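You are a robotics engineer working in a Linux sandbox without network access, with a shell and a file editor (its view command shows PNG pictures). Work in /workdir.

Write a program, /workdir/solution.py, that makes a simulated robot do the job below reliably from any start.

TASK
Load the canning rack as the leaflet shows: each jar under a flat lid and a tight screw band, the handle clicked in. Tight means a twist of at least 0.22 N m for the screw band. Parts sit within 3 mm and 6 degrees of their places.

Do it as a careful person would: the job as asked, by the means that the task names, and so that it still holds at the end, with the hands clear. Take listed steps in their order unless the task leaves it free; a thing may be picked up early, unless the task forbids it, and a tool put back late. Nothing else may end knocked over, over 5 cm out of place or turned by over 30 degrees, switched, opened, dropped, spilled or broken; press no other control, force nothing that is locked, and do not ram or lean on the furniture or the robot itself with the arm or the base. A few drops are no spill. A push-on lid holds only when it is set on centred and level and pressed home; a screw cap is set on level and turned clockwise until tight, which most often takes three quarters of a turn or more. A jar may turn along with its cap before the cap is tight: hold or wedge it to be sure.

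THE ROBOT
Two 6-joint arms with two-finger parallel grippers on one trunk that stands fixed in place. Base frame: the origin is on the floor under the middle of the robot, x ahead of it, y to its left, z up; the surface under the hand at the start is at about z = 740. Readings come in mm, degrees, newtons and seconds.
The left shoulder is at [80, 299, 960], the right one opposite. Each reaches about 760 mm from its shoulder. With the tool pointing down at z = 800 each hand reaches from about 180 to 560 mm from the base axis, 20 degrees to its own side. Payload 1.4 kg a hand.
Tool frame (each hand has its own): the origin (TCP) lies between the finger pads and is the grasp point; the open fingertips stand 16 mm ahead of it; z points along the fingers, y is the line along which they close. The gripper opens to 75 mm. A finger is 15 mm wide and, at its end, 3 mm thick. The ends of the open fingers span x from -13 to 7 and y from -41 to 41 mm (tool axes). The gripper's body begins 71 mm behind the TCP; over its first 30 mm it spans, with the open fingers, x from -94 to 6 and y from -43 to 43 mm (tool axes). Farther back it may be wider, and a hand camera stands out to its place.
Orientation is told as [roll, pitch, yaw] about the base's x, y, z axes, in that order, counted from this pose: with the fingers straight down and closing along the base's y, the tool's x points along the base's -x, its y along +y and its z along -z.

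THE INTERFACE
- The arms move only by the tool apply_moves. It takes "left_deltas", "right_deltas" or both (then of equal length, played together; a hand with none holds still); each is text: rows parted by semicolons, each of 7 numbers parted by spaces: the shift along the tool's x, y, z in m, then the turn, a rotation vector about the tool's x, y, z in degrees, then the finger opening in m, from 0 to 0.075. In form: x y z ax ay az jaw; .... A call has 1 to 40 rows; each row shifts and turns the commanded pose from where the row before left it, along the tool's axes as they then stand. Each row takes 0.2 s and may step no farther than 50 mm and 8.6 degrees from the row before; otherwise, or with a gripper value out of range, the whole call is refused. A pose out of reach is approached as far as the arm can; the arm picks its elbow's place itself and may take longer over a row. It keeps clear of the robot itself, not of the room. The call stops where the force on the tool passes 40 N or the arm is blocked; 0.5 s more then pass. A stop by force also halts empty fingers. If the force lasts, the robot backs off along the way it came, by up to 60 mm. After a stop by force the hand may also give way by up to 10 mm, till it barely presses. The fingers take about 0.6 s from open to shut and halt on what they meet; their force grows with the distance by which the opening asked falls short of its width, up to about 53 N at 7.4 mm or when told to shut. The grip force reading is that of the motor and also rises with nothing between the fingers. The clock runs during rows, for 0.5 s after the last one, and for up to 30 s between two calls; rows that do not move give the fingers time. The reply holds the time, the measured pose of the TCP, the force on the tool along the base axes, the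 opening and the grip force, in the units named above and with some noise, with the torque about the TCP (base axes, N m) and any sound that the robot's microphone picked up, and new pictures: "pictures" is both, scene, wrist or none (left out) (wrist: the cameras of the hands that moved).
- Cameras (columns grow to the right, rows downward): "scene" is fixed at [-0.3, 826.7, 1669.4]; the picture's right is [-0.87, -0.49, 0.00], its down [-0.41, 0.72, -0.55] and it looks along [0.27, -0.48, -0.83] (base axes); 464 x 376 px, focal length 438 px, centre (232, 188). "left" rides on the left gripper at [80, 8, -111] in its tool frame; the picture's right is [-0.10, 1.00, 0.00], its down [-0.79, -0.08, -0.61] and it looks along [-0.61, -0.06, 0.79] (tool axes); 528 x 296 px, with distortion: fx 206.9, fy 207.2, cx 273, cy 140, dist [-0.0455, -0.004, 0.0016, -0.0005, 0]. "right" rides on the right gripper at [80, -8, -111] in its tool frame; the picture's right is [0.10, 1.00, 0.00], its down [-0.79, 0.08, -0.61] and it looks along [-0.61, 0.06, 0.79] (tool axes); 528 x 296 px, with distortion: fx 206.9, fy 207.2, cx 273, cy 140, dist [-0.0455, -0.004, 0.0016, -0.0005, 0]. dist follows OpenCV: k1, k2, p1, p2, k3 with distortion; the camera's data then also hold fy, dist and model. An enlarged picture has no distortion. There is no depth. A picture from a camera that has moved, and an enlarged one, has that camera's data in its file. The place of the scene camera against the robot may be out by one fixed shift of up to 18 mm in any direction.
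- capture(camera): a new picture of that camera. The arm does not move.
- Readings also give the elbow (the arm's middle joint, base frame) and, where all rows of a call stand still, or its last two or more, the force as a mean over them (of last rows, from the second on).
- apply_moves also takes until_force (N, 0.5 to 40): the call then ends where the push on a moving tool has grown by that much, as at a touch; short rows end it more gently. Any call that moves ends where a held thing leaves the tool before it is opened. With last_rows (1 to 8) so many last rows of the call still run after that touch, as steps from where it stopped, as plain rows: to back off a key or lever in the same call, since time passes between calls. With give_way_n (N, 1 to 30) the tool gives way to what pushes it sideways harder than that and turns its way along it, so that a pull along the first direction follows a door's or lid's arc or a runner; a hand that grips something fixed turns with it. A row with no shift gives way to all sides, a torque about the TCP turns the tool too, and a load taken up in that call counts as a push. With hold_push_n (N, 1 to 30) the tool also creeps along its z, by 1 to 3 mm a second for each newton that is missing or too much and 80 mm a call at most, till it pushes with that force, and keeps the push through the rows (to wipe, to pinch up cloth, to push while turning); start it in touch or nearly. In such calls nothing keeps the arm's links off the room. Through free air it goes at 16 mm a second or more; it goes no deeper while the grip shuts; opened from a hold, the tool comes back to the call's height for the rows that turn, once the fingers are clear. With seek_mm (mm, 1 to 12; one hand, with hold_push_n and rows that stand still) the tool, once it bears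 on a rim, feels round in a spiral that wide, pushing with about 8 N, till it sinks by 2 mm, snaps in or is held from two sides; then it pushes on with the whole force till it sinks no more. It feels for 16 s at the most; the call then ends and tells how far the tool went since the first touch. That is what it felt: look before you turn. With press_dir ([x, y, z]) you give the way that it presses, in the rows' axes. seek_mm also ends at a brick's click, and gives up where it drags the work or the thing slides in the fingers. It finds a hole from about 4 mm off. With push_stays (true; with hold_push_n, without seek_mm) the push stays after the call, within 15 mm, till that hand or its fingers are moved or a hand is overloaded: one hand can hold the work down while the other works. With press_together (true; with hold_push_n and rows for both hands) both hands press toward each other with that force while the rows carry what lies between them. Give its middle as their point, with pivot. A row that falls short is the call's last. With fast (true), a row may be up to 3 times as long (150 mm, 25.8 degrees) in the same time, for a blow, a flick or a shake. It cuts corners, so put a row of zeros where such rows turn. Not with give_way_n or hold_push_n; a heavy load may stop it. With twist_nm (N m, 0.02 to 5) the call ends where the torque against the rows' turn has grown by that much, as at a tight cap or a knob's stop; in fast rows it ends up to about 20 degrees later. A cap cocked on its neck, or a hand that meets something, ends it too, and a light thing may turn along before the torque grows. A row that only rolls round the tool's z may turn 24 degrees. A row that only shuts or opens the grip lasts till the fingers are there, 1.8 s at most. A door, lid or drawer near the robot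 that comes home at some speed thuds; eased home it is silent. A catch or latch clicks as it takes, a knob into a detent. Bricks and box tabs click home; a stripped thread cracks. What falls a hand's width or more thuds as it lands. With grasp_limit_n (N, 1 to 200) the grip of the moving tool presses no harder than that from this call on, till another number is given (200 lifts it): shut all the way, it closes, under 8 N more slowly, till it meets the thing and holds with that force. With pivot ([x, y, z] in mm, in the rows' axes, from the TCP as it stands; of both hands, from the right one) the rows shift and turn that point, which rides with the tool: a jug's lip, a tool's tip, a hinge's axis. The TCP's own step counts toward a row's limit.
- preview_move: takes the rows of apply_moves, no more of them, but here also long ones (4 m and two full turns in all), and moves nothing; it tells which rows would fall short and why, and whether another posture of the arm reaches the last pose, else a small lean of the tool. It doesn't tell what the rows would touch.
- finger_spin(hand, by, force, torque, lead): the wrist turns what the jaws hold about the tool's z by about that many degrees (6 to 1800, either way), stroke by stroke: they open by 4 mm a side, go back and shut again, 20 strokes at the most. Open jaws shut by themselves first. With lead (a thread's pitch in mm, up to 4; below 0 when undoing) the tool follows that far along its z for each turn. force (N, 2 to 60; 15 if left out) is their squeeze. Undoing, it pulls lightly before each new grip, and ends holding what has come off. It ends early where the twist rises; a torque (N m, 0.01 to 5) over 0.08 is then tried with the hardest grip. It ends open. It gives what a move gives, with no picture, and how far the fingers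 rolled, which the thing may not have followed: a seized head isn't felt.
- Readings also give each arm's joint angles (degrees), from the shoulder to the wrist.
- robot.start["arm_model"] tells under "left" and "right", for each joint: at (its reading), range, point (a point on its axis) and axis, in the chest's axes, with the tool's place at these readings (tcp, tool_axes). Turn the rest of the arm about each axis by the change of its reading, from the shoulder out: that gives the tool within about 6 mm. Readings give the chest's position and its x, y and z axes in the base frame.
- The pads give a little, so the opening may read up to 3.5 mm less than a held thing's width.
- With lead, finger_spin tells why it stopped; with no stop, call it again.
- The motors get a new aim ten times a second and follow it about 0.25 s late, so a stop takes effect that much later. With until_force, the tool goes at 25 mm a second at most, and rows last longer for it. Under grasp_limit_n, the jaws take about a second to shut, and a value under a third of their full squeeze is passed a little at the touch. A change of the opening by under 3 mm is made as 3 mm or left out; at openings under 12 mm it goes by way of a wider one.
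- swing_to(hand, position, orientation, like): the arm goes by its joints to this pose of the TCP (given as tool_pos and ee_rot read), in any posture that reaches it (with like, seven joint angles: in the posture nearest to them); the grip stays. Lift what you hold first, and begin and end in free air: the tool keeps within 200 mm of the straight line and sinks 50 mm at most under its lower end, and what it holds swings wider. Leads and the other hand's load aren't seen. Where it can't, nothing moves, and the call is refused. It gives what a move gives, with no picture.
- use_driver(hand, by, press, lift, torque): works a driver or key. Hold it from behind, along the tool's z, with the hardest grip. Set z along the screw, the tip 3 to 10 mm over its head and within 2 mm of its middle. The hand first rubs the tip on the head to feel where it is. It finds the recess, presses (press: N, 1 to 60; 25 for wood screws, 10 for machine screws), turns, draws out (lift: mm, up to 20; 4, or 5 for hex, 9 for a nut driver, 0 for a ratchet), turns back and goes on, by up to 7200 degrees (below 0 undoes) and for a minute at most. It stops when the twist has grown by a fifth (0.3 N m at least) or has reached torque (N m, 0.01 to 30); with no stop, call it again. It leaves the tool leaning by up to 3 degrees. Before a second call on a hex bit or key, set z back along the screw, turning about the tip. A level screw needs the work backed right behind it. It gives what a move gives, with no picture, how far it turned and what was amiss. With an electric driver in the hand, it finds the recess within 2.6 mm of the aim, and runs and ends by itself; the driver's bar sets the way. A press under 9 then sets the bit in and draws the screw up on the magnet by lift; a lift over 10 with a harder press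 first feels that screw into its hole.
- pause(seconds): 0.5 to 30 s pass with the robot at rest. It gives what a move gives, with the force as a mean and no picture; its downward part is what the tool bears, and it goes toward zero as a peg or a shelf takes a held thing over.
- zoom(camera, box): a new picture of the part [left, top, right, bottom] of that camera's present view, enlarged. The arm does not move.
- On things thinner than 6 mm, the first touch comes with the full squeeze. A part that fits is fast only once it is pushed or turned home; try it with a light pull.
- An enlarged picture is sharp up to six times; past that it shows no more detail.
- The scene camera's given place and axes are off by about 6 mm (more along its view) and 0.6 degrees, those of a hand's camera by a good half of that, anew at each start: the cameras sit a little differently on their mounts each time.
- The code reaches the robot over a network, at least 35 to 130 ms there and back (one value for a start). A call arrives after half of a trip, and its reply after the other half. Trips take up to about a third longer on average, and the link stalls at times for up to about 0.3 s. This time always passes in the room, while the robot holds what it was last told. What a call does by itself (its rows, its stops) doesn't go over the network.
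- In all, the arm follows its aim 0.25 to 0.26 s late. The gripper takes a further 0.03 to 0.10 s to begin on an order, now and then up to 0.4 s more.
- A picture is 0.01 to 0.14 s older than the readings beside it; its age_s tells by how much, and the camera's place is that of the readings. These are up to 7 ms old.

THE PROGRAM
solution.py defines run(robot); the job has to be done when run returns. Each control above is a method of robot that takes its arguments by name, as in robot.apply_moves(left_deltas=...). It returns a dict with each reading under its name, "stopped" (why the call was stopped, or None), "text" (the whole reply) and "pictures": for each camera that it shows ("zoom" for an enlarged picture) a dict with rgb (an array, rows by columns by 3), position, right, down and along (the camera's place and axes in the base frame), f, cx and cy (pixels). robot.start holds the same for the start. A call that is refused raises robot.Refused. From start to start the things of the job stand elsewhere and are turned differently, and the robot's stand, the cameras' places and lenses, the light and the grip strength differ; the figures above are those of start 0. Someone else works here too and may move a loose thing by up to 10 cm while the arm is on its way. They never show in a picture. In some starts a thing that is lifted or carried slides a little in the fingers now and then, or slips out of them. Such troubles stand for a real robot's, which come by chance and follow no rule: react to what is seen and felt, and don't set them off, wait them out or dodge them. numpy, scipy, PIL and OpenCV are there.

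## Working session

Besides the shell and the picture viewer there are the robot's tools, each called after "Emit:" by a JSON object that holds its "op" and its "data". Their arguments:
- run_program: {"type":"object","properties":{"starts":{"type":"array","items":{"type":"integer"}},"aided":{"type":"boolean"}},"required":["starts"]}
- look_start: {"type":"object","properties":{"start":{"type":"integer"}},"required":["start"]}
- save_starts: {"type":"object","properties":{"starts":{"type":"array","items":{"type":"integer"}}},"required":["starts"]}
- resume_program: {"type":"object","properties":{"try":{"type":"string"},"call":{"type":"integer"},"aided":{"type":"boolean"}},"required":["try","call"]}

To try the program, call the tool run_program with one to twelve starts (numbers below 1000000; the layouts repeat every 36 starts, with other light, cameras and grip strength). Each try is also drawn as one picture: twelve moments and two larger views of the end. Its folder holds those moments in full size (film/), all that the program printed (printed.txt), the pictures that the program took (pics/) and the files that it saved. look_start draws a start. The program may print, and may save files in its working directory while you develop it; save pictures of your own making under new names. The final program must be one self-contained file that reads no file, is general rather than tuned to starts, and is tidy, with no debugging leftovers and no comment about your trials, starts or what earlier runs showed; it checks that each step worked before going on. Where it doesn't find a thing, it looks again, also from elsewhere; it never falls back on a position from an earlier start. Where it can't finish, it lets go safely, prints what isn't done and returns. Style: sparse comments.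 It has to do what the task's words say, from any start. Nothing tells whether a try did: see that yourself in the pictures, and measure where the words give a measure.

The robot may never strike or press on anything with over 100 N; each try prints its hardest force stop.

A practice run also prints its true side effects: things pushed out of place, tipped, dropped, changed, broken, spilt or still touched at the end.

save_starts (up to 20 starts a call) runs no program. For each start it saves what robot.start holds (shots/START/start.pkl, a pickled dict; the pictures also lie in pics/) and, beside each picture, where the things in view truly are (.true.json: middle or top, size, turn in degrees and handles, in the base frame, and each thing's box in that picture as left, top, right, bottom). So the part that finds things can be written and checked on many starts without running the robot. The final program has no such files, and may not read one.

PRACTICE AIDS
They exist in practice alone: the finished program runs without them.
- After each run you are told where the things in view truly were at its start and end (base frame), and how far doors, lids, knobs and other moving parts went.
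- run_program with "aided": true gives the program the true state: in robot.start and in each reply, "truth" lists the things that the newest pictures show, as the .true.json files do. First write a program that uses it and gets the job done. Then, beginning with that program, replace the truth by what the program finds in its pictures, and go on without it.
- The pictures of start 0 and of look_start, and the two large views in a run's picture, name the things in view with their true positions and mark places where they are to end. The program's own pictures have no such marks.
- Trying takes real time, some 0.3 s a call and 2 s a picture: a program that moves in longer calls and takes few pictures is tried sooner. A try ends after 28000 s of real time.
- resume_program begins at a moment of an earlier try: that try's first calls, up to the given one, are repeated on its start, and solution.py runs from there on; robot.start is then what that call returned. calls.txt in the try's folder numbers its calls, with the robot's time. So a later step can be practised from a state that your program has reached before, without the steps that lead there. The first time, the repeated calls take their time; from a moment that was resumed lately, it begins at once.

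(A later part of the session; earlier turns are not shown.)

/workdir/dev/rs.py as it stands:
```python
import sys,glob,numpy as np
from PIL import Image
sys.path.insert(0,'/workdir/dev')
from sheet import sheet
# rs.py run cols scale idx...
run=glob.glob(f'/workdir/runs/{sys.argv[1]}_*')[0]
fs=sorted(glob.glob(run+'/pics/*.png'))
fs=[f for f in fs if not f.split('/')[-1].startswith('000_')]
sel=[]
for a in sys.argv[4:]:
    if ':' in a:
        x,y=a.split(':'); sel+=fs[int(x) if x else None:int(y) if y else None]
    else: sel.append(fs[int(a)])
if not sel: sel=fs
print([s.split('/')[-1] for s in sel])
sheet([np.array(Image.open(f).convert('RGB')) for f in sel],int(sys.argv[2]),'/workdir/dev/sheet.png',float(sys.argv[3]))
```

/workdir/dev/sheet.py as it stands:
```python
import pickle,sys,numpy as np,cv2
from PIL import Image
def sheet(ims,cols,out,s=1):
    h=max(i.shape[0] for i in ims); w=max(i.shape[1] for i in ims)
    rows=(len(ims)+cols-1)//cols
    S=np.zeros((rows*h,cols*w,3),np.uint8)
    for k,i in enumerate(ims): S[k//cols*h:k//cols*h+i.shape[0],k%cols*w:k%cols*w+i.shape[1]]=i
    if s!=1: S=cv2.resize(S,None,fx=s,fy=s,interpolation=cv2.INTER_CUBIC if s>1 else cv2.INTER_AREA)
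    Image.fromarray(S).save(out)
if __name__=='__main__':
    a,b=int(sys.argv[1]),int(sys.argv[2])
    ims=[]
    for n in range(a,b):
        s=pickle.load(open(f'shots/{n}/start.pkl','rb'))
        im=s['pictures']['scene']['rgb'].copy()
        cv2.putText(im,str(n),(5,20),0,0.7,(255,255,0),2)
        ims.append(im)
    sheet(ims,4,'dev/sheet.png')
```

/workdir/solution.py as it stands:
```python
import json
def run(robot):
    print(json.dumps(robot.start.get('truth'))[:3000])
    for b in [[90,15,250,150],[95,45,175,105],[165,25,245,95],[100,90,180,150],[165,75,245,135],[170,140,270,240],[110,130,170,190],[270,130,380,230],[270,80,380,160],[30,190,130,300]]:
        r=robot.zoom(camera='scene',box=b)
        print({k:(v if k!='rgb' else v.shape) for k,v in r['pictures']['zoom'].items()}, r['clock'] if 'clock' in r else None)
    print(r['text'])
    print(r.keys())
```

View /workdir/dev/sheet.png

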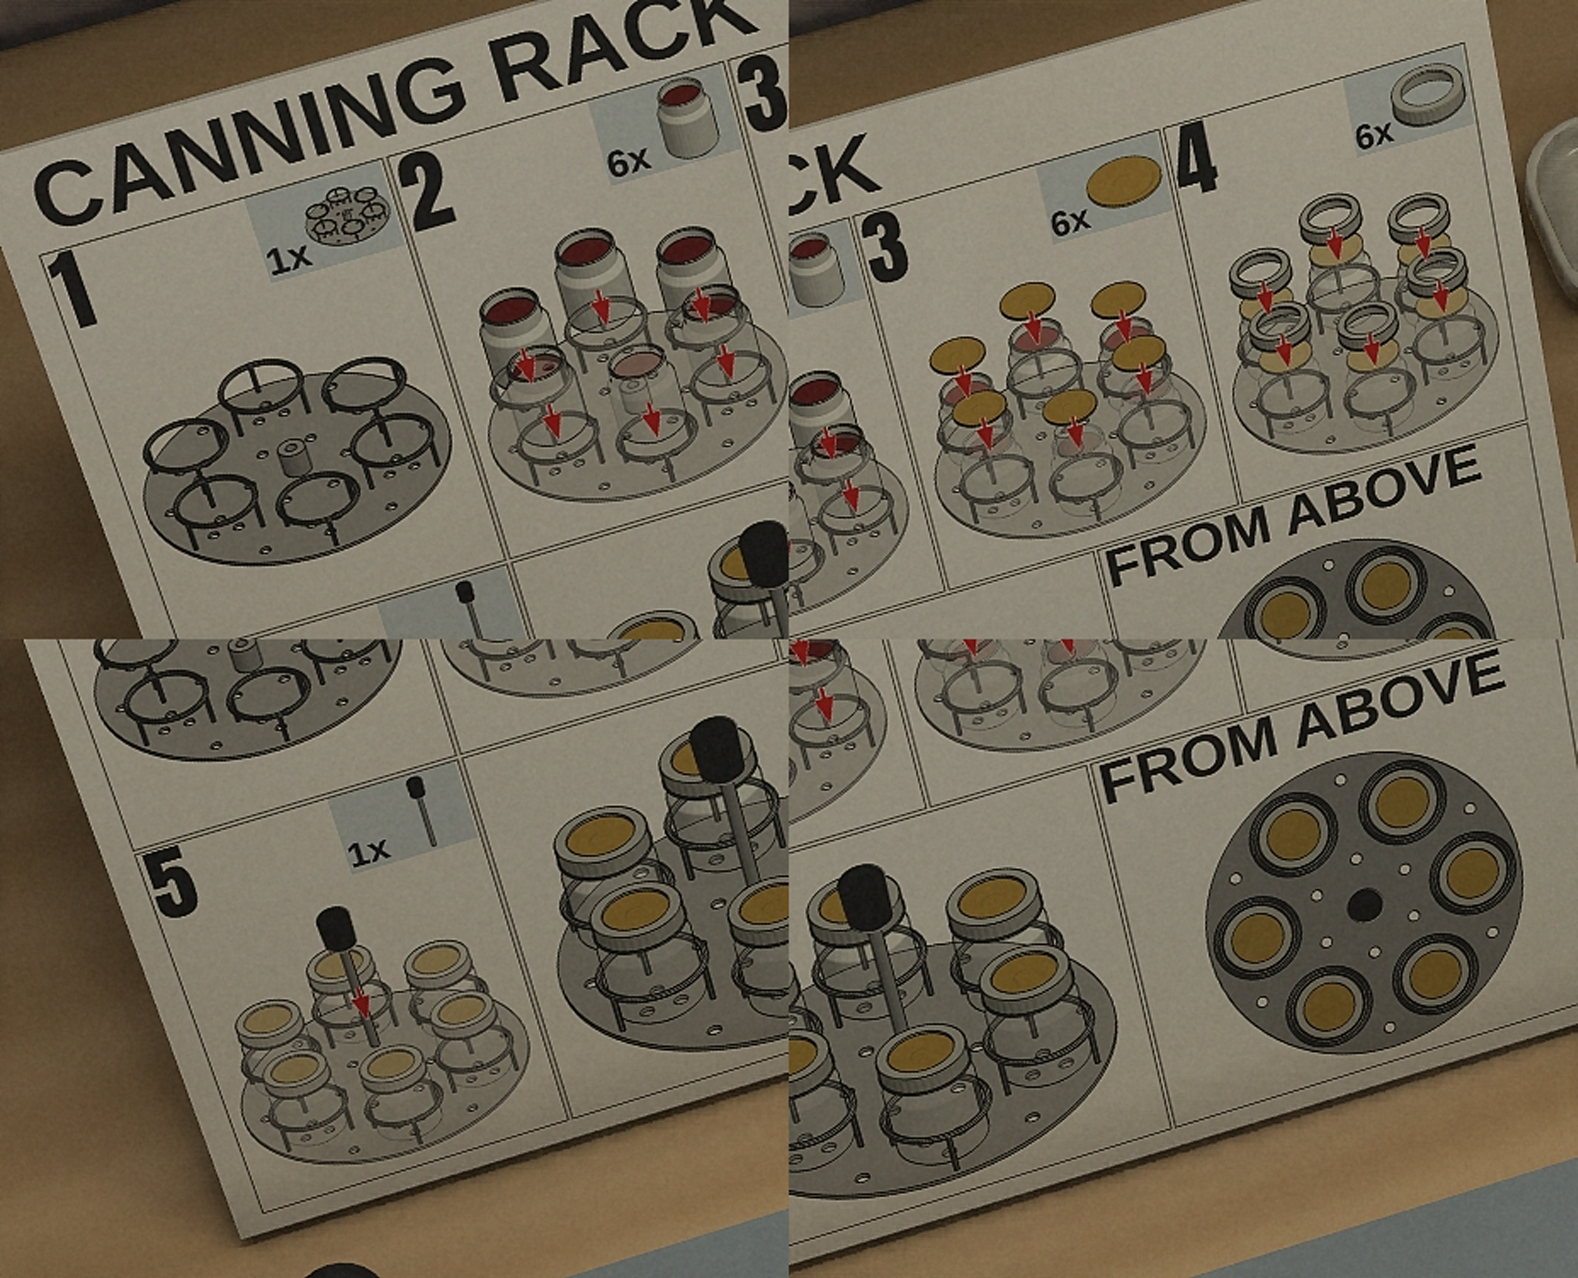

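```bash
cd /workdir; python3 dev/rs.py 003 3 1.3 5:
```

```text
['006_zoom.png', '007_zoom.png', '008_zoom.png', '009_zoom.png', '010_zoom.png']
```

View /workdir/dev/sheet.png

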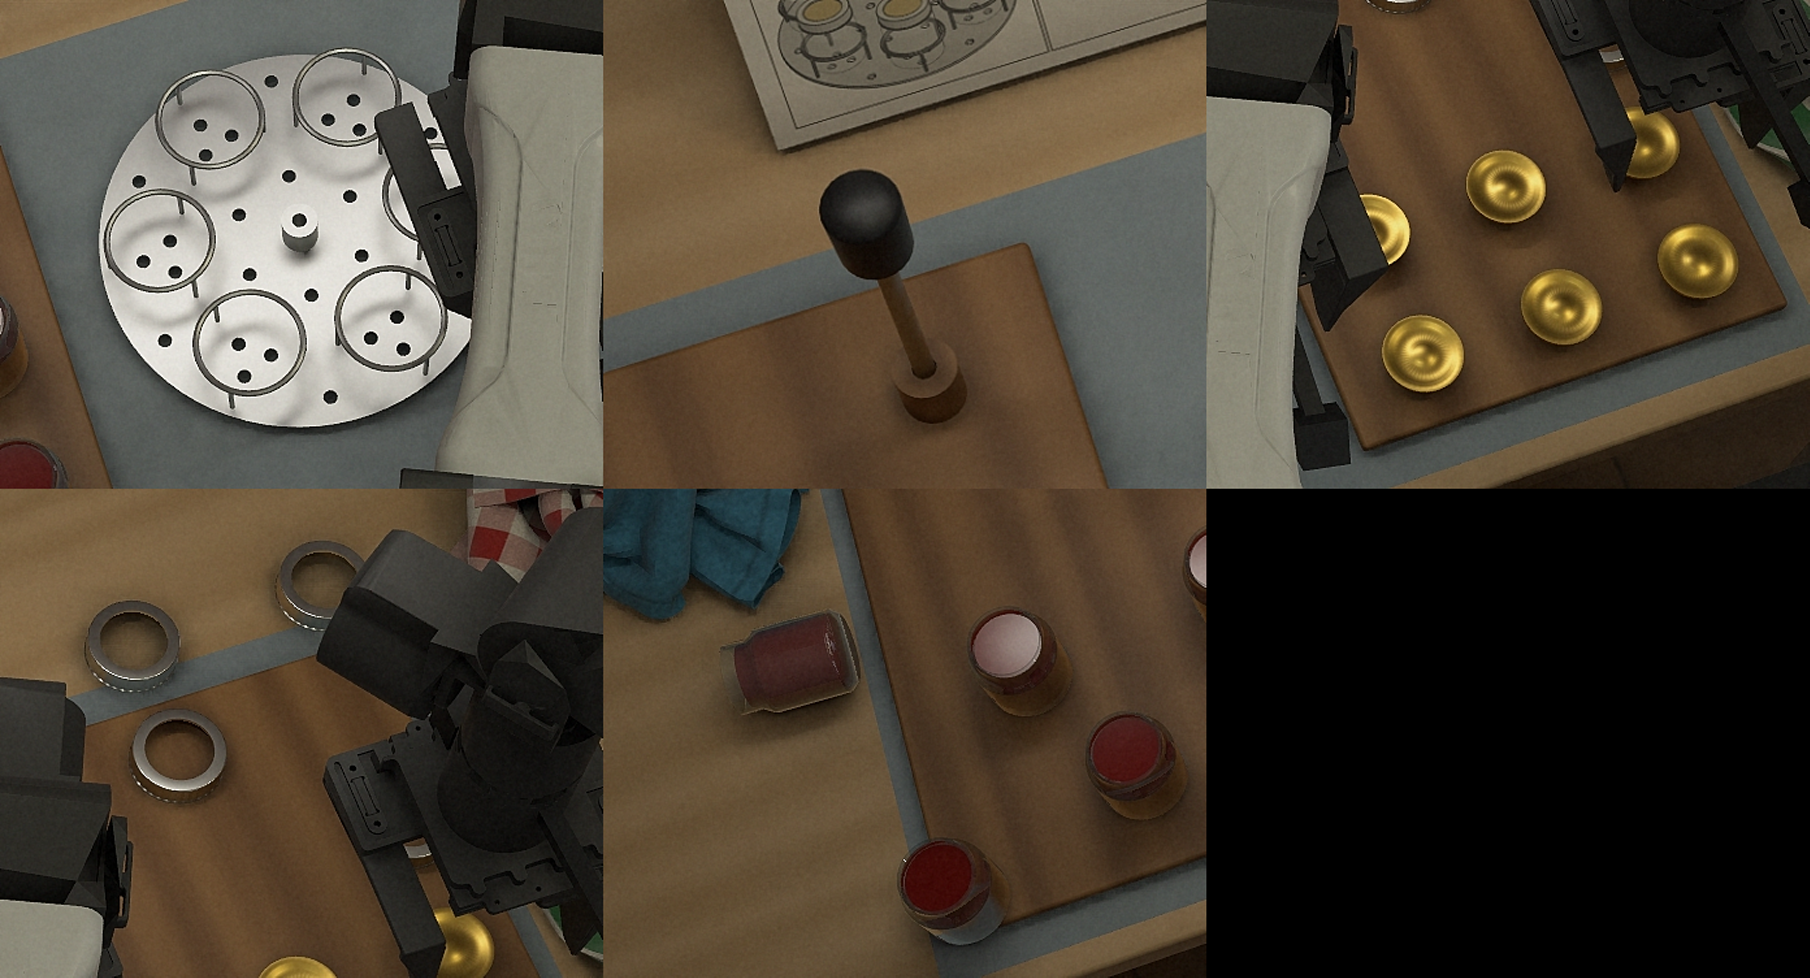

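```bash
cd /workdir; cat runs/003_start1/printed.txt | head -c 600; echo; cat > dev/kin0.py <<'E'
import pickle,numpy as np
from scipy.spatial.transform import Rotation as Rot
np.set_printoptions(precision=2,suppress=True,linewidth=160)
for n in [0,1,2,7]:
  s=pickle.load(open(f'/workdir/shots/{n}/start.pkl','rb'))
  for h in ['left','right']:
    m=s['arm_model'][h]
    P=[np.array(p) for p in m['point']];A=[np.array(a) for a in m['axis']]
    tcp=np.array(m['tcp']);T=np.array(m['tool_axes']).T
    ref=[0,0,0,90,90,90,0]
    for j in [0,1,3,4,5,6]:
        R=Rot.from_rotvec(A[j]/np.linalg.norm(A[j])*np.radians(ref[j]-m['at'][j])).as_matrix()
        for k in range(j+1,7):
            P[k]=P[j]+R@(P[k]-P[j]);A[k]=R@A[k]
        tcp=P[j]+R@(tcp-P[j]);T=R@T
    print(n,h,[P[j].round(1).tolist() for j in [0,1,3,4,5,6]],tcp,T.ravel(), s['chest position'])
    if n==0: print([A[j].round(3).tolist() for j in [0,1,3,4,5,6]])
    R=Rot.from_euler('xyz',s[h+'_ee_rot'],degrees=True).as_matrix()@np.diag([-1,1,-1])
    c=s['pictures'][h]
    print('   cam',R.T@(c['position']-s[h+'_tool_pos']),(R.T@np.array([c['right'],c['down'],c['along']]).T).T.round(4).tolist(),c['f'],c['cx'],c['cy'],c['dist'])
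E
python3 dev/kin0.py
```

```text
[{"name": "canning rack", "centre": [455.0, 254.0, 759.0], "size": [246.0, 246.0, 38.0], "yaw": -99.0, "tilt": 0, "foot_top_z": [740.0, 778.0]}, {"name": "filled jelly jar", "centre": [301.0, 676.0, 787.0], "size": [56.0, 56.0, 74.0], "yaw": 50.0, "tilt": 0, "foot_top_z": [750.0, 824.0]}, {"name": "flat jar lid", "centre": [318.0, 30.0, 770.0], "size": [49.0, 49.0, 5.0], "yaw": 180.0, "tilt": 0, "foot_top_z": [768.0, 772.0]}, {"name": "filled jelly jar", "centre": [340.0, 550.0, 787.0], "size": [56.0, 56.0, 74.0], "yaw": -130.0, "tilt": 0, "foot_top_z": [750.0, 824.0]}, {"name": "flat jar lid"
0 left [[60.0, 300.0, -40.9], [80.0, 300.0, 0.0], [80.1, 300.0, 264.0], [325.0, 300.0, 324.0], [364.5, 300.0, 250.0], [325.1, 299.9, 214.7]] [280.95 300.01  83.67] [-1.  0. -0.  0.  1. -0.  0. -0. -1.] [-0.0, -0.0, 960.1]
[[0.0, 0.0, -1.0], [-0.0, 1.0, 0.0], [-0.0, 1.0, -0.0], [-0.0, 1.0, -0.0], [1.0, 0.0, -0.0], [0.0, 0.0, 1.0]]
   cam [  79.85    7.25 -110.47] [[-0.0967, 0.9953, -0.0015], [-0.786, -0.0774, -0.6133], [-0.6106, -0.058, 0.7898]] 206.9 273.0 140.0 [-0.05 -0.    0.   -0.    0.  ]
0 right [[60.0, -300.0, -40.9], [80.0, -300.0, 0.0], [80.0, -300.0, 264.0], [325.0, -300.0, 324.0], [364.5, -300.0, 250.0], [325.0, -300.0, 214.6]] [ 281.02 -299.97   83.66] [-1.  0. -0.  0.  1. -0.  0. -0. -1.] [-0.0, -0.0, 960.1]
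[[0.0, 0.0, 1.0], [0.0, 1.0, 0.0], [0.0, 1.0, 0.0], [0.0, 1.0, 0.0], [-1.0, 0.0, 0.0], [-0.0, -0.0, -1.0]]
   cam [  79.71   -7.74 -111.3 ] [[0.0982, 0.9951, 0.0001], [-0.7866, 0.0777, -0.6126], [-0.6096, 0.06, 0.7904]] 206.9 273.0 140.0 [-0.05 -0.    0.   -0.    0.  ]
1 left [[60.0, 300.0, -40.9], [80.0, 300.0, 0.0], [80.0, 299.9, 264.0], [325.0, 300.0, 324.0], [364.5, 300.0, 250.0], [325.0, 300.0, 214.7]] [280.98 300.02  83.65] [-1. -0.  0. -0.  1.  0. -0.  0. -1.] [-0.0, 0.0, 959.9]
   cam [  81.16    7.59 -109.9 ] [[-0.0964, 0.9954, -0.0002], [-0.7869, -0.0763, -0.6124], [-0.6096, -0.0589, 0.7906]] 206.9 273.0 140.0 [-0.05 -0.    0.   -0.    0.  ]
1 right [[60.0, -300.0, -40.9], [80.0, -300.0, 0.0], [80.0, -299.9, 264.0], [325.0, -300.0, 324.0], [364.5, -299.9, 250.0], [325.0, -300.0, 214.7]] [ 280.98 -300.06   83.65] [-1.  0. -0.  0.  1. -0.  0.  0. -1.] [-0.0, 0.0, 959.9]
   cam [  80.23   -8.15 -110.95] [[0.0991, 0.9951, 0.0005], [-0.7859, 0.0785, -0.6133], [-0.6103, 0.0604, 0.7899]] 206.9 273.0 140.0 [-0.05 -0.    0.   -0.    0.  ]
2 left [[60.0, 300.0, -40.9], [80.0, 300.0, 0.0], [80.0, 299.9, 264.1], [325.0, 299.9, 324.0], [364.5, 300.1, 250.1], [325.0, 300.1, 214.7]] [281.03 300.09  83.69] [-1. -0.  0. -0.  1.  0. -0.  0. -1.] [-0.1, 0.1, 959.9]
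   cam [  80.43    8.48 -110.48] [[-0.0977, 0.9952, 0.0002], [-0.7865, -0.0771, -0.6128], [-0.6098, -0.06, 0.7903]] 206.9 273.0 140.0 [-0.05 -0.    0.   -0.    0.  ]
2 right [[60.0, -300.0, -40.9], [80.0, -299.9, 0.0], [80.0, -300.0, 264.0], [325.0, -300.0, 323.9], [364.5, -300.0, 250.0], [325.0, -300.0, 214.7]] [ 281.02 -300.05   83.66] [-1.  0. -0.  0.  1. -0.  0. -0. -1.] [-0.1, 0.1, 959.9]
   cam [  80.98   -7.21 -110.83] [[0.0978, 0.9952, 0.0017], [-0.787, 0.0784, -0.612], [-0.6092, 0.0586, 0.7909]] 206.9 273.0 140.0 [-0.05 -0.    0.   -0.    0.  ]
7 left [[60.0, 300.0, -40.9], [80.0, 300.0, 0.0], [80.0, 300.0, 264.0], [325.0, 299.9, 324.0], [364.5, 300.0, 250.0], [325.1, 300.0, 214.7]] [281.02 299.93  83.67] [-1.  0.  0.  0.  1. -0. -0. -0. -1.] [0.1, -0.1, 960.0]
   cam [  80.66    7.03 -110.35] [[-0.0957, 0.9955, -0.0012], [-0.7877, -0.0764, -0.6114], [-0.6087, -0.0576, 0.7913]] 206.9 273.0 140.0 [-0.05 -0.    0.   -0.    0.  ]
7 right [[60.0, -300.0, -40.9], [80.0, -300.0, 0.0], [80.0, -299.9, 264.0], [325.0, -300.0, 324.0], [364.5, -300.0, 250.0], [325.0, -300.0, 214.7]] [ 280.99 -300.01   83.72] [-1. -0.  0. -0.  1.  0.  0.  0. -1.] [0.1, -0.1, 960.0]
   cam [  79.69   -8.45 -110.97] [[0.0986, 0.9951, -0.0021], [-0.7881, 0.0768, -0.6107], [-0.6075, 0.062, 0.7918]] 206.9 273.0 140.0 [-0.05 -0.    0.   -0.    0.  ]
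```

```bash
cd /workdir; cat > dev/kin.py <<'E'
import numpy as np
from scipy.spatial.transform import Rotation as Rot
DOWN = np.diag([-1.0, 1.0, -1.0])
def rx(a):
    c, s = np.cos(np.radians(a)), np.sin(np.radians(a))
    return np.array([[1, 0, 0], [0, c, -s], [0, s, c]])
def ry(a):
    c, s = np.cos(np.radians(a)), np.sin(np.radians(a))
    return np.array([[c, 0, s], [0, 1, 0], [-s, 0, c]])
def rz(a):
    c, s = np.cos(np.radians(a)), np.sin(np.radians(a))
    return np.array([[c, -s, 0], [s, c, 0], [0, 0, 1]])
SIDE={'left':1,'right':-1}
LO=np.array([-148,-88,2,-88,2,-118.]);HI=np.array([173,118,175,88,178,118.])
def fk(hand,q):
    s=SIDE[hand]
    R=rz(-s*q[0]); p=np.array([60,300.*s,960])+R@[20,0,0]
    R=R@ry(q[1]); p=p+R@[0,0,264]
    R=R@ry(q[2]-90); p=p+R@[245,0,60]
    R=R@ry(q[3]-90); p=p+R@[0,0,-74]
    R=R@rx(s*(q[4]-90))@rz(s*q[5])@DOWN
    return p+R@[44,0,166.33],R
def ik(hand,p,R):
    s=SIDE[hand]
    w=p-R@[44,0,166.33]-[60,300*s,960]
    a=np.degrees(np.arctan2(w[1],w[0]))
    M=rz(-a)@R@DOWN
    phi=np.degrees(np.arctan2(M[0,2],M[2,2])); t5=-np.degrees(np.arcsin(M[1,2])); t6=np.degrees(np.arctan2(M[1,0],M[1,1]))
    u=np.hypot(w[0],w[1])-20+74*np.sin(np.radians(phi)); v=w[2]+74*np.cos(np.radians(phi))
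    d=np.hypot(u,v); l1,l2=264,np.hypot(245,60)
    c=(d*d-l1*l1-l2*l2)/(2*l1*l2)
    if abs(c)>1: return None
    b=np.arccos(c)
    q2=np.degrees(np.arctan2(u,v)-np.arctan2(l2*np.sin(b),l1+l2*np.cos(b)))
    q3=np.degrees(b+np.arctan2(60,245))
    return np.array([-s*a,q2,q3,phi-q2-q3+270,90+s*t5,s*t6])
E
python3 - <<'E'
import sys; sys.path.insert(0,'/workdir/dev')
from kin import *
import pickle
np.set_printoptions(precision=2,suppress=True,linewidth=160)
s=pickle.load(open('/workdir/shots/0/start.pkl','rb'))
for h in SIDE:
    q=np.delete(s['arm_model'][h]['at'],2)
    p,R=fk(h,q); print(p,s[h+'_tool_pos'],ik(h,p,R),q)
E
sed -i 's/phi-q2-q3+270/phi-q2-q3+180/' dev/kin.py
python3 - <<'E'
import sys; sys.path.insert(0,'/workdir/dev')
from kin import *
import pickle
np.set_printoptions(precision=1,suppress=True,linewidth=160)
s=pickle.load(open('/workdir/shots/0/start.pkl','rb'))
for h in SIDE:
    q=np.delete(s['arm_model'][h]['at'],2)
    p,R=fk(h,q); print(p,s[h+'_tool_pos'],ik(h,p,R),q)
def ok(q): return q is not None and (q>LO+2).all() and (q<HI-2).all() and q[2]>28
for z in [757,815,870,930,1000]:
  for tilt in [0,10,20,30,45,60,75]:
    out=[]
    for yaw in [0,45,90,115]:
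        R=ry(-tilt)@rz(yaw)@DOWN
        rs=[r for r in range(100,800,4) if ok(ik('left',np.array([60+r,300,z]),R))]
        out.append((min(rs),max(rs)) if rs else None)
    print(z,tilt,out)
E
```

```text
[ 335.25  281.49 1004.2 ] [335.2, 281.6, 1004.1] [  3.17  10.31  87.75 171.57  89.66   2.96] [ 3.17 10.31 87.75 81.57 89.66  2.96]
[266.97 -38.3  989.51] [267.1, -38.4, 989.3] [ 45.92  20.28  78.52 171.15  89.25  45.15] [45.92 20.28 78.52 81.15 89.25 45.15]
[ 335.3  281.5 1004.2] [335.2, 281.6, 1004.1] [ 3.2 10.3 87.7 81.6 89.7  3. ] [ 3.2 10.3 87.8 81.6 89.7  3. ]
[267.  -38.3 989.5] [267.1, -38.4, 989.3] [45.9 20.3 78.5 81.1 89.2 45.2] [45.9 20.3 78.5 81.2 89.2 45.1]
757 0 [(100, 484), (100, 496), (100, 528), (120, 544)]
757 10 [(104, 528), (112, 540), (140, 568), (164, 588)]
757 20 [(148, 568), (160, 580), (188, 612), (208, 628)]
757 30 [(192, 612), (204, 624), (228, 648), (244, 664)]
757 45 [(256, 668), (260, 676), (272, 696), (280, 708)]
757 60 [(324, 716), (340, 720), (100, 728), (100, 736)]
757 75 [(468, 740), (132, 740), (100, 740), (108, 740)]
815 0 [(100, 476), (100, 488), (100, 520), (100, 540)]
815 10 [(100, 520), (100, 532), (100, 560), (100, 580)]
815 20 [(100, 564), (100, 576), (136, 604), (168, 624)]
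815 30 [(144, 604), (160, 616), (200, 644), (228, 664)]
815 45 [(236, 668), (248, 676), (276, 696), (292, 712)]
815 60 [(300, 716), (304, 720), (100, 736), (100, 744)]
815 75 [(412, 748), (428, 752), (100, 756), (108, 756)]
870 0 [(100, 464), (100, 476), (100, 504), (100, 524)]
870 10 [(100, 504), (100, 516), (100, 548), (100, 568)]
870 20 [(100, 548), (100, 560), (100, 592), (100, 612)]
870 30 [(100, 592), (100, 604), (100, 636), (100, 652)]
870 45 [(132, 656), (100, 668), (100, 692), (100, 708)]
870 60 [(272, 712), (100, 720), (100, 736), (100, 748)]
870 75 [(336, 752), (336, 752), (100, 760), (108, 764)]
930 0 [(100, 428), (100, 440), (100, 468), (100, 488)]
930 10 [(100, 480), (100, 496), (100, 528), (100, 548)]
930 20 [(100, 524), (100, 540), (100, 572), (100, 592)]
930 30 [(100, 572), (100, 584), (100, 616), (104, 636)]
930 45 [(100, 640), (100, 652), (116, 680), (124, 696)]
930 60 [(172, 700), (132, 708), (132, 728), (132, 740)]
930 75 [(300, 744), (152, 748), (100, 760), (108, 764)]
1000 0 [(112, 336), (120, 348), (148, 380), (168, 400)]
1000 10 [(100, 428), (100, 440), (112, 476), (128, 500)]
1000 20 [(100, 488), (100, 500), (104, 536), (116, 556)]
1000 30 [(100, 536), (100, 548), (108, 584), (124, 604)]
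1000 45 [(100, 608), (108, 620), (128, 652), (140, 672)]
1000 60 [(124, 676), (136, 688), (148, 712), (156, 724)]
1000 75 [(196, 732), (156, 736), (160, 752), (164, 760)]
```

```bash
cd /workdir; df -h . | tail -1; cat > dev/logwrap.py <<'E'
import pickle
class Logged:
    def __init__(self, robot):
        self._r = robot; self.start = robot.start; self.Refused = robot.Refused; self._n = 0
        self._f = open('log.pkl', 'wb'); self._put('start', {}, robot.start)
    def _put(self, name, kw, r):
        d = dict(r); d['pictures'] = {c: {k: v for k, v in p.items() if k != 'rgb'} for c, p in (r.get('pictures') or {}).items()}
        pickle.dump((self._n, name, kw, d), self._f); self._f.flush()
    def __getattr__(self, name):
        fn = getattr(self._r, name)
        def call(**kw):
            self._n += 1
            r = fn(**kw); self._put(name, kw, r); return r
        return call
E
cat > dev/exp1.py <<'E'
def pose_of(r,h):
    return np.array(r[h+'_tool_pos']),Rot.from_euler('xyz',r[h+'_ee_rot'],degrees=True).as_matrix()@DOWN
def rows_to(p0,R0,p1,R1,jaw,step=45,turn=8):
    w=Rot.from_matrix(R0.T@R1).as_rotvec(degrees=True)
    n=int(max(1,np.ceil(np.linalg.norm(p1-p0)/step),np.ceil(np.linalg.norm(w)/turn)))
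    out=[];R=R0
    for i in range(n):
        d=R.T@(p1-p0)/n/1000
        out.append(' '.join('%.6f'%v for v in [*d,*(w/n),jaw/1000]))
        R=R@Rot.from_rotvec(w/n,degrees=True).as_matrix()
    return out
def run(robot):
    robot=Logged(robot)
    np.set_printoptions(precision=1,suppress=True,linewidth=160)
    p,R=pose_of(robot.start,'left')
    c=np.array([t for t in robot.start['truth'] if 'rack' in t['name']][0]['centre'])
    r=robot.swing_to(hand='right',position=[250,-350,1000],orientation=[0,0,0]); print(r['text'])
    poses=[(0,0,900,0,0),(0,0,850,0,0),(-40,0,830,0,15),(-40,0,900,0,15),(0,60,880,0,15),(0,-60,880,0,15),(0,0,880,45,15),(0,0,880,90,15),(0,0,880,-45,15),(0,0,880,-90,15),(0,0,880,0,15),(80,0,880,0,15),(80,0,880,0,0),(-60,0,880,0,0),(0,0,880,0,0),(0,0,880,0,30),(60,0,880,0,30),(0,0,880,0,-15),(0,0,880,0,0)]
    for k,(dx,dy,z,yaw,t) in enumerate(poses):
        p1=np.array([c[0]+dx,c[1]+dy,z]);R1=rz(yaw)@ry(-t)@DOWN
        r=robot.apply_moves(left_deltas=';'.join(rows_to(p,R,p1,R1,75)),pictures='none')
        pm,Rm=pose_of(r,'left'); a=(pm-p1,Rot.from_matrix(Rm@R1.T).as_rotvec(degrees=True))
        r=robot.apply_moves(left_deltas='0 0 0 0 0 0 0.075;0 0 0 0 0 0 0.075',pictures='wrist')
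        p,R=p1,R1
        pm,Rm=pose_of(r,'left')
        print(k,r['clock'],r['stopped'],*a,'|',pm-p1,Rot.from_matrix(Rm@R1.T).as_rotvec(degrees=True),r['left_force'],r['left_torque'])
        if k==0: print(r['text']); robot.zoom(camera='left',box=[130,20,400,190])
    for b in [[140,110,260,210],[170,120,230,180]]: robot.zoom(camera='scene',box=b)
E
cat > dev/mk.sh <<'E'
#!/bin/bash
cd /workdir/dev; cat "$@" > /workdir/solution.py
E
chmod +x dev/mk.sh; dev/mk.sh kin.py logwrap.py exp1.py
```

```text
/dev/vda        252G  1.4G   80G   2% /
```

Emit:
{"op": "run_program", "data": {"starts": [0], "aided": true}}

```text
start 0: the program ran to its end; ended at 51 s after 42 calls; force stops 0; side effects: none; picture: runs/004_start0/film.png
truly, at the start (base frame, mm): canning rack middle [404.0, 290.0, 759.0], turned -88.0 degrees; filled jelly jar middle [262.0, 701.0, 787.0], turned 49.0 degrees; flat jar lid middle [268.0, 80.0, 770.0], turned 180.0 degrees; filled jelly jar middle [273.0, 593.0, 787.0], turned -125.0 degrees; flat jar lid middle [268.0, -10.0, 770.0], turned 180.0 degrees; filled jelly jar middle [295.0, 499.0, 787.0], turned -10.0 degrees; flat jar lid middle [268.0, -100.0, 770.0], turned 180.0 degrees; filled jelly jar middle [403.0, 739.0, 787.0], turned 65.0 degrees; flat jar lid middle [352.0, 80.0, 770.0], turned 180.0 degrees; filled jelly jar middle [418.0, 625.0, 787.0], turned -91.0 degrees; flat jar lid middle [352.0, -10.0, 770.0], turned 180.0 degrees; filled jelly jar middle [380.0, 511.0, 787.0], turned 75.0 degrees; flat jar lid middle [352.0, -100.0, 770.0], turned 180.0 degrees; screw band middle [436.0, 80.0, 757.0], turned -180.0 degrees; screw band middle [357.0, 28.0, 757.0], turned 122.0 degrees; screw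 band middle [393.0, -95.0, 757.0], turned -131.0 degrees
truly, at the end (base frame, mm): canning rack middle [404.0, 290.0, 759.0], turned -88.0 degrees; filled jelly jar middle [262.0, 701.0, 787.0], turned 49.0 degrees; flat jar lid middle [268.0, 80.0, 770.0], turned 180.0 degrees; filled jelly jar middle [273.0, 593.0, 787.0], turned -125.0 degrees; flat jar lid middle [268.0, -10.0, 770.0], turned 180.0 degrees; filled jelly jar middle [295.0, 499.0, 787.0], turned -10.0 degrees; flat jar lid middle [268.0, -100.0, 770.0], turned 180.0 degrees; filled jelly jar middle [403.0, 739.0, 787.0], turned 65.0 degrees; flat jar lid middle [352.0, 80.0, 770.0], turned 180.0 degrees; filled jelly jar middle [418.0, 625.0, 787.0], turned -91.0 degrees; flat jar lid middle [352.0, -10.0, 770.0], turned 180.0 degrees; filled jelly jar middle [380.0, 511.0, 787.0], turned 75.0 degrees; flat jar lid middle [352.0, -100.0, 770.0], turned 180.0 degrees; screw band middle [436.0, 80.0, 757.0], turned -180.0 degrees; screw band middle [357.0, 28.0, 757.0], turned 122.0 degrees; screw band middle [393.0, -95.0, 757.0], turned -131.0 degrees
ight_torque: [-0.02, 0.0, -0.01]
right_grip_width: 75.0
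right_gripper_force: 0.0
right_joint angles: [-12.0, -6.3, 0.0, 105.7, 80.4, 90.0, -11.7]
right_elbow: [51.1, -298.1, 1222.0]
left joints allow a turn about the tool's z of: [120.0, -120.0]
chest position: [-0.0, -0.0, 960.1]
chest axes: [[1.0, 0.0, 0.0], [0.0, 1.0, 0.0], [0.0, 0.0, 1.0]]
1 5.9 None [-3.9 -1.7  8.3] [-0.2  0.6  0.1] | [ 2.4 -1.8  6.7] [-0.3 -0.9  0.1] [0.3, 0.1, 0.2] [0.0, 0.03, 0.03]
2 7.9 None [-14.9   0.2  -1.9] [-0.3  5.3 -0.1] | [ 0.6 -0.2 -2.9] [-0.4  1.2  0. ] [2.1, 0.1, -1.0] [0.01, 0.08, 0.0]
3 9.9 None [ 9.8 -0.7 -6. ] [-0.5 -1.9 -0. ] | [-1.4 -0.5 -5.8] [-0.5  0.7 -0. ] [-0.3, 0.1, -0.7] [-0.02, -0.01, 0.01]
4 12.0 None [-9.4 -0.4 -3.7] [0.3 1.3 1.7] | [-7.4  1.9 -2.9] [0.2 1.  0.6] [-1.9, -0.2, -0.5] [0.01, 0.05, 0.07]
5 14.2 None [-5.5 -0.2  0.4] [-0.7  0.2 -2.4] | [-4.8 -1.6  0.2] [-0.5  0.1 -0.6] [-1.6, -0.2, 0.0] [0.0, 0.02, 0.01]
6 17.3 None [-2.  -3.8 -0.7] [-0.3 -0.2 -2.8] | [-1.5 -3.7 -0.7] [-0.5 -0.3 -0.9] [-1.6, 0.0, -0.8] [-0.04, -0.02, 0.01]
7 20.2 None [-1.8 -3.1  1.2] [-0.4 -0.4 -2. ] | [-1.3 -2.7  1.2] [-0.4 -0.6 -1. ] [-2.0, -0.2, -0.6] [-0.01, -0.02, -0.03]
8 25.4 None [-2.6 -0.3 -5.3] [0.5 0.6 2.7] | [-2.9 -0.1 -5.3] [0.6 0.6 0.4] [-1.6, 0.0, -1.2] [0.03, 0.0, 0.04]
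9 28.3 None [-1.7  0.3  2. ] [ 0.6 -0.4  2.6] | [-0.8 -0.1  2. ] [ 0.4 -0.8  0.3] [-2.1, -0.5, -0.6] [0.04, -0.01, 0.01]
10 32.3 None [-0.9 -2.2 -4.2] [-0.5  1.2 -3.3] | [-0.6 -2.2 -4.3] [-0.5  1.1 -1. ] [2.0, -0.4, 0.4] [-0.01, 0.04, 0.0]
11 34.5 None [ 3.7 -3.4  3.2] [-0.5 -2.1 -0.8] | [-0.4 -3.3  3.1] [-0.5 -1.  -0.8] [-2.8, -0.1, -0.1] [-0.02, -0.02, -0.03]
12 36.5 None [15.1 -3.1  1.6] [-0.4 -4.8 -0.6] | [ 0.1 -2.7  4. ] [-0.3 -0.8 -0.6] [-2.8, 0.6, -0.7] [0.03, 0.01, 0.01]
13 39.0 None [-4.3  0.3 -3.8] [-0.3  2.3 -0.7] | [-0.4  0.1 -5.7] [-0.3  1.  -0.7] [2.1, -0.4, 0.0] [0.01, 0.01, -0.03]
14 41.1 None [ 2.2 -0.6 -0.4] [-0.3 -2.  -0.6] | [-2.6 -0.8  0.1] [-0.3 -0.7 -0.6] [-3.0, 0.3, 0.4] [-0.04, 0.0, -0.02]
15 43.6 None [-12.8  -0.1  -6.7] [-0.3  4.5 -0.8] | [-0.3 -0.5 -2.5] [-0.3  1.2 -0.8] [2.2, 0.0, 0.4] [0.01, -0.01, -0.01]
16 45.6 None [ 0.5 -2.   5.1] [-0.4 -1.8 -0.7] | [-2.4 -1.8  2.9] [-0.3 -0.8 -0.7] [-2.4, 0.7, -1.0] [-0.02, -0.05, -0.05]
17 48.5 None [ 8.7 -0.8 -1.7] [ 0.2 -3.4 -0.6] | [ 0.4 -0.6  2.5] [ 0.2 -1.1 -0.5] [-2.8, 0.3, -0.5] [0.01, -0.03, -0.04]
18 50.5 None [-9.9 -0.1  1.5] [ 0.1  3.4 -0.5] | [-0.1 -0.1 -1.7] [ 0.   0.8 -0.5] [1.3, -0.8, -0.1] [0.0, -0.02, 0.01]
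```

```bash
cd /workdir; ls runs/004*; cat runs/004*/printed.txt | cut -c1-200
```

```text
calls.txt
film
film.png
log.pkl
pics
printed.txt
solution.py
clock: 1.5
left_tool_pos: [335.3, 281.6, 1004.1]
left_ee_rot: [-0.4, -0.4, -0.2]
left_force: [-0.3, -0.7, 0.8]
left_torque: [0.03, -0.03, -0.02]
left_grip_width: 75.0
left_gripper_force: 0.1
left_joint angles: [3.1, 10.3, 0.0, 87.7, 81.6, 89.7, 3.0]
left_elbow: [127.0, 296.0, 1220.0]
right_tool_pos: [254.7, -347.2, 1001.6]
right_ee_rot: [0.0, -0.2, -2.9]
right_force: [1.4, -0.7, 0.4]
right_torque: [0.02, -0.01, -0.03]
right_grip_width: 75.0
right_gripper_force: 0.0
right_joint angles: [-11.7, -6.2, 0.0, 105.6, 80.4, 90.0, -8.8]
right_elbow: [51.1, -298.1, 1222.0]
chest position: [-0.0, -0.0, 960.1]
chest axes: [[1.0, -0.0001, 0.0], [0.0001, 1.0, 0.0], [0.0, 0.0, 1.0]]
0 3.7 None [-10.   -3.5   6.3] [-0.3  1.2  0.2] | [-4.3 -3.3  4.1] [-0.3  0.   0. ] [-1.1, 0.8, -1.0] [0.04, -0.02, -0.02]
clock: 3.7
left_tool_pos: [399.7, 286.7, 904.1]
left_ee_rot: [-0.3, 0.0, 0.0]
left_force: [-1.1, 0.8, -1.0]
left_mean force: [-1.12, -0.34, 0.05]
left_torque: [0.04, -0.02, -0.02]
left_grip_width: 75.0
left_gripper_force: 0.0
left_joint angles: [1.8, 26.3, 0.0, 89.4, 64.3, 89.7, 1.9]
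left_elbow: [197.0, 296.0, 1197.1]
right_tool_pos: [253.9, -350.3, 1000.9]
right_ee_rot: [0.0, -0.1, -0.3]
right_force: [1.3, 0.4, 1.5]
right_mean force: [1.22, -0.23, 0.64]
right_torque: [-0.02, 0.0, -0.01]
right_grip_width: 75.0
right_gripper_force: 0.0
right_joint angles: [-12.0, -6.3, 0.0, 105.7, 80.4, 90.0, -11.7]
right_elbow: [51.1, -298.1, 1222.0]
left joints allow a turn about the tool's z of: [120.0, -120.0]
chest position: [-0.0, -0.0, 960.1]
chest axes: [[1.0, 0.0, 0.0], [0.0, 1.0, 0.0], [0.0, 0.0, 1.0]]
1 5.9 None [-3.9 -1.7  8.3] [-0.2  0.6  0.1] | [ 2.4 -1.8  6.7] [-0.3 -0.9  0.1] [0.3, 0.1, 0.2] [0.0, 0.03, 0.03]
2 7.9 None [-14.9   0.2  -1.9] [-0.3  5.3 -0.1] | [ 0.6 -0.2 -2.9] [-0.4  1.2  0. ] [2.1, 0.1, -1.0] [0.01, 0.08, 0.0]
3 9.9 None [ 9.8 -0.7 -6. ] [-0.5 -1.9 -0. ] | [-1.4 -0.5 -5.8] [-0.5  0.7 -0. ] [-0.3, 0.1, -0.7] [-0.02, -0.01, 0.01]
4 12.0 None [-9.4 -0.4 -3.7] [0.3 1.3 1.7] | [-7.4  1.9 -2.9] [0.2 1.  0.6] [-1.9, -0.2, -0.5] [0.01, 0.05, 0.07]
5 14.2 None [-5.5 -0.2  0.4] [-0.7  0.2 -2.4] | [-4.8 -1.6  0.2] [-0.5  0.1 -0.6] [-1.6, -0.2, 0.0] [0.0, 0.02, 0.01]
6 17.3 None [-2.  -3.8 -0.7] [-0.3 -0.2 -2.8] | [-1.5 -3.7 -0.7] [-0.5 -0.3 -0.9] [-1.6, 0.0, -0.8] [-0.04, -0.02, 0.01]
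7 20.2 None [-1.8 -3.1  1.2] [-0.4 -0.4 -2. ] | [-1.3 -2.7  1.2] [-0.4 -0.6 -1. ] [-2.0, -0.2, -0.6] [-0.01, -0.02, -0.03]
8 25.4 None [-2.6 -0.3 -5.3] [0.5 0.6 2.7] | [-2.9 -0.1 -5.3] [0.6 0.6 0.4] [-1.6, 0.0, -1.2] [0.03, 0.0, 0.04]
9 28.3 None [-1.7  0.3  2. ] [ 0.6 -0.4  2.6] | [-0.8 -0.1  2. ] [ 0.4 -0.8  0.3] [-2.1, -0.5, -0.6] [0.04, -0.01, 0.01]
10 32.3 None [-0.9 -2.2 -4.2] [-0.5  1.2 -3.3] | [-0.6 -2.2 -4.3] [-0.5  1.1 -1. ] [2.0, -0.4, 0.4] [-0.01, 0.04, 0.0]
11 34.5 None [ 3.7 -3.4  3.2] [-0.5 -2.1 -0.8] | [-0.4 -3.3  3.1] [-0.5 -1.  -0.8] [-2.8, -0.1, -0.1] [-0.02, -0.02, -0.03]
12 36.5 None [15.1 -3.1  1.6] [-0.4 -4.8 -0.6] | [ 0.1 -2.7  4. ] [-0.3 -0.8 -0.6] [-2.8, 0.6, -0.7] [0.03, 0.01, 0.01]
13 39.0 None [-4.3  0.3 -3.8] [-0.3  2.3 -0.7] | [-0.4  0.1 -5.7] [-0.3  1.  -0.7] [2.1, -0.4, 0.0] [0.01, 0.01, -0.03]
14 41.1 None [ 2.2 -0.6 -0.4] [-0.3 -2.  -0.6] | [-2.6 -0.8  0.1] [-0.3 -0.7 -0.6] [-3.0, 0.3, 0.4] [-0.04, 0.0, -0.02]
15 43.6 None [-12.8  -0.1  -6.7] [-0.3  4.5 -0.8] | [-0.3 -0.5 -2.5] [-0.3  1.2 -0.8] [2.2, 0.0, 0.4] [0.01, -0.01, -0.01]
16 45.6 None [ 0.5 -2.   5.1] [-0.4 -1.8 -0.7] | [-2.4 -1.8  2.9] [-0.3 -0.8 -0.7] [-2.4, 0.7, -1.0] [-0.02, -0.05, -0.05]
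17 48.5 None [ 8.7 -0.8 -1.7] [ 0.2 -3.4 -0.6] | [ 0.4 -0.6  2.5] [ 0.2 -1.1 -0.5] [-2.8, 0.3, -0.5] [0.01, -0.03, -0.04]
18 50.5 None [-9.9 -0.1  1.5] [ 0.1  3.4 -0.5] | [-0.1 -0.1 -1.7] [ 0.   0.8 -0.5] [1.3, -0.8, -0.1] [0.0, -0.02, 0.01]
```

```bash
cd /workdir; python3 dev/rs.py 004 3 1.15 0 1 2 3 4 8 10 16 21
```

```text
['003_left.png', '004_zoom.png', '006_left.png', '009_left.png', '011_left.png', '021_left.png', '026_left.png', '041_left.png', '050_zoom.png']
```

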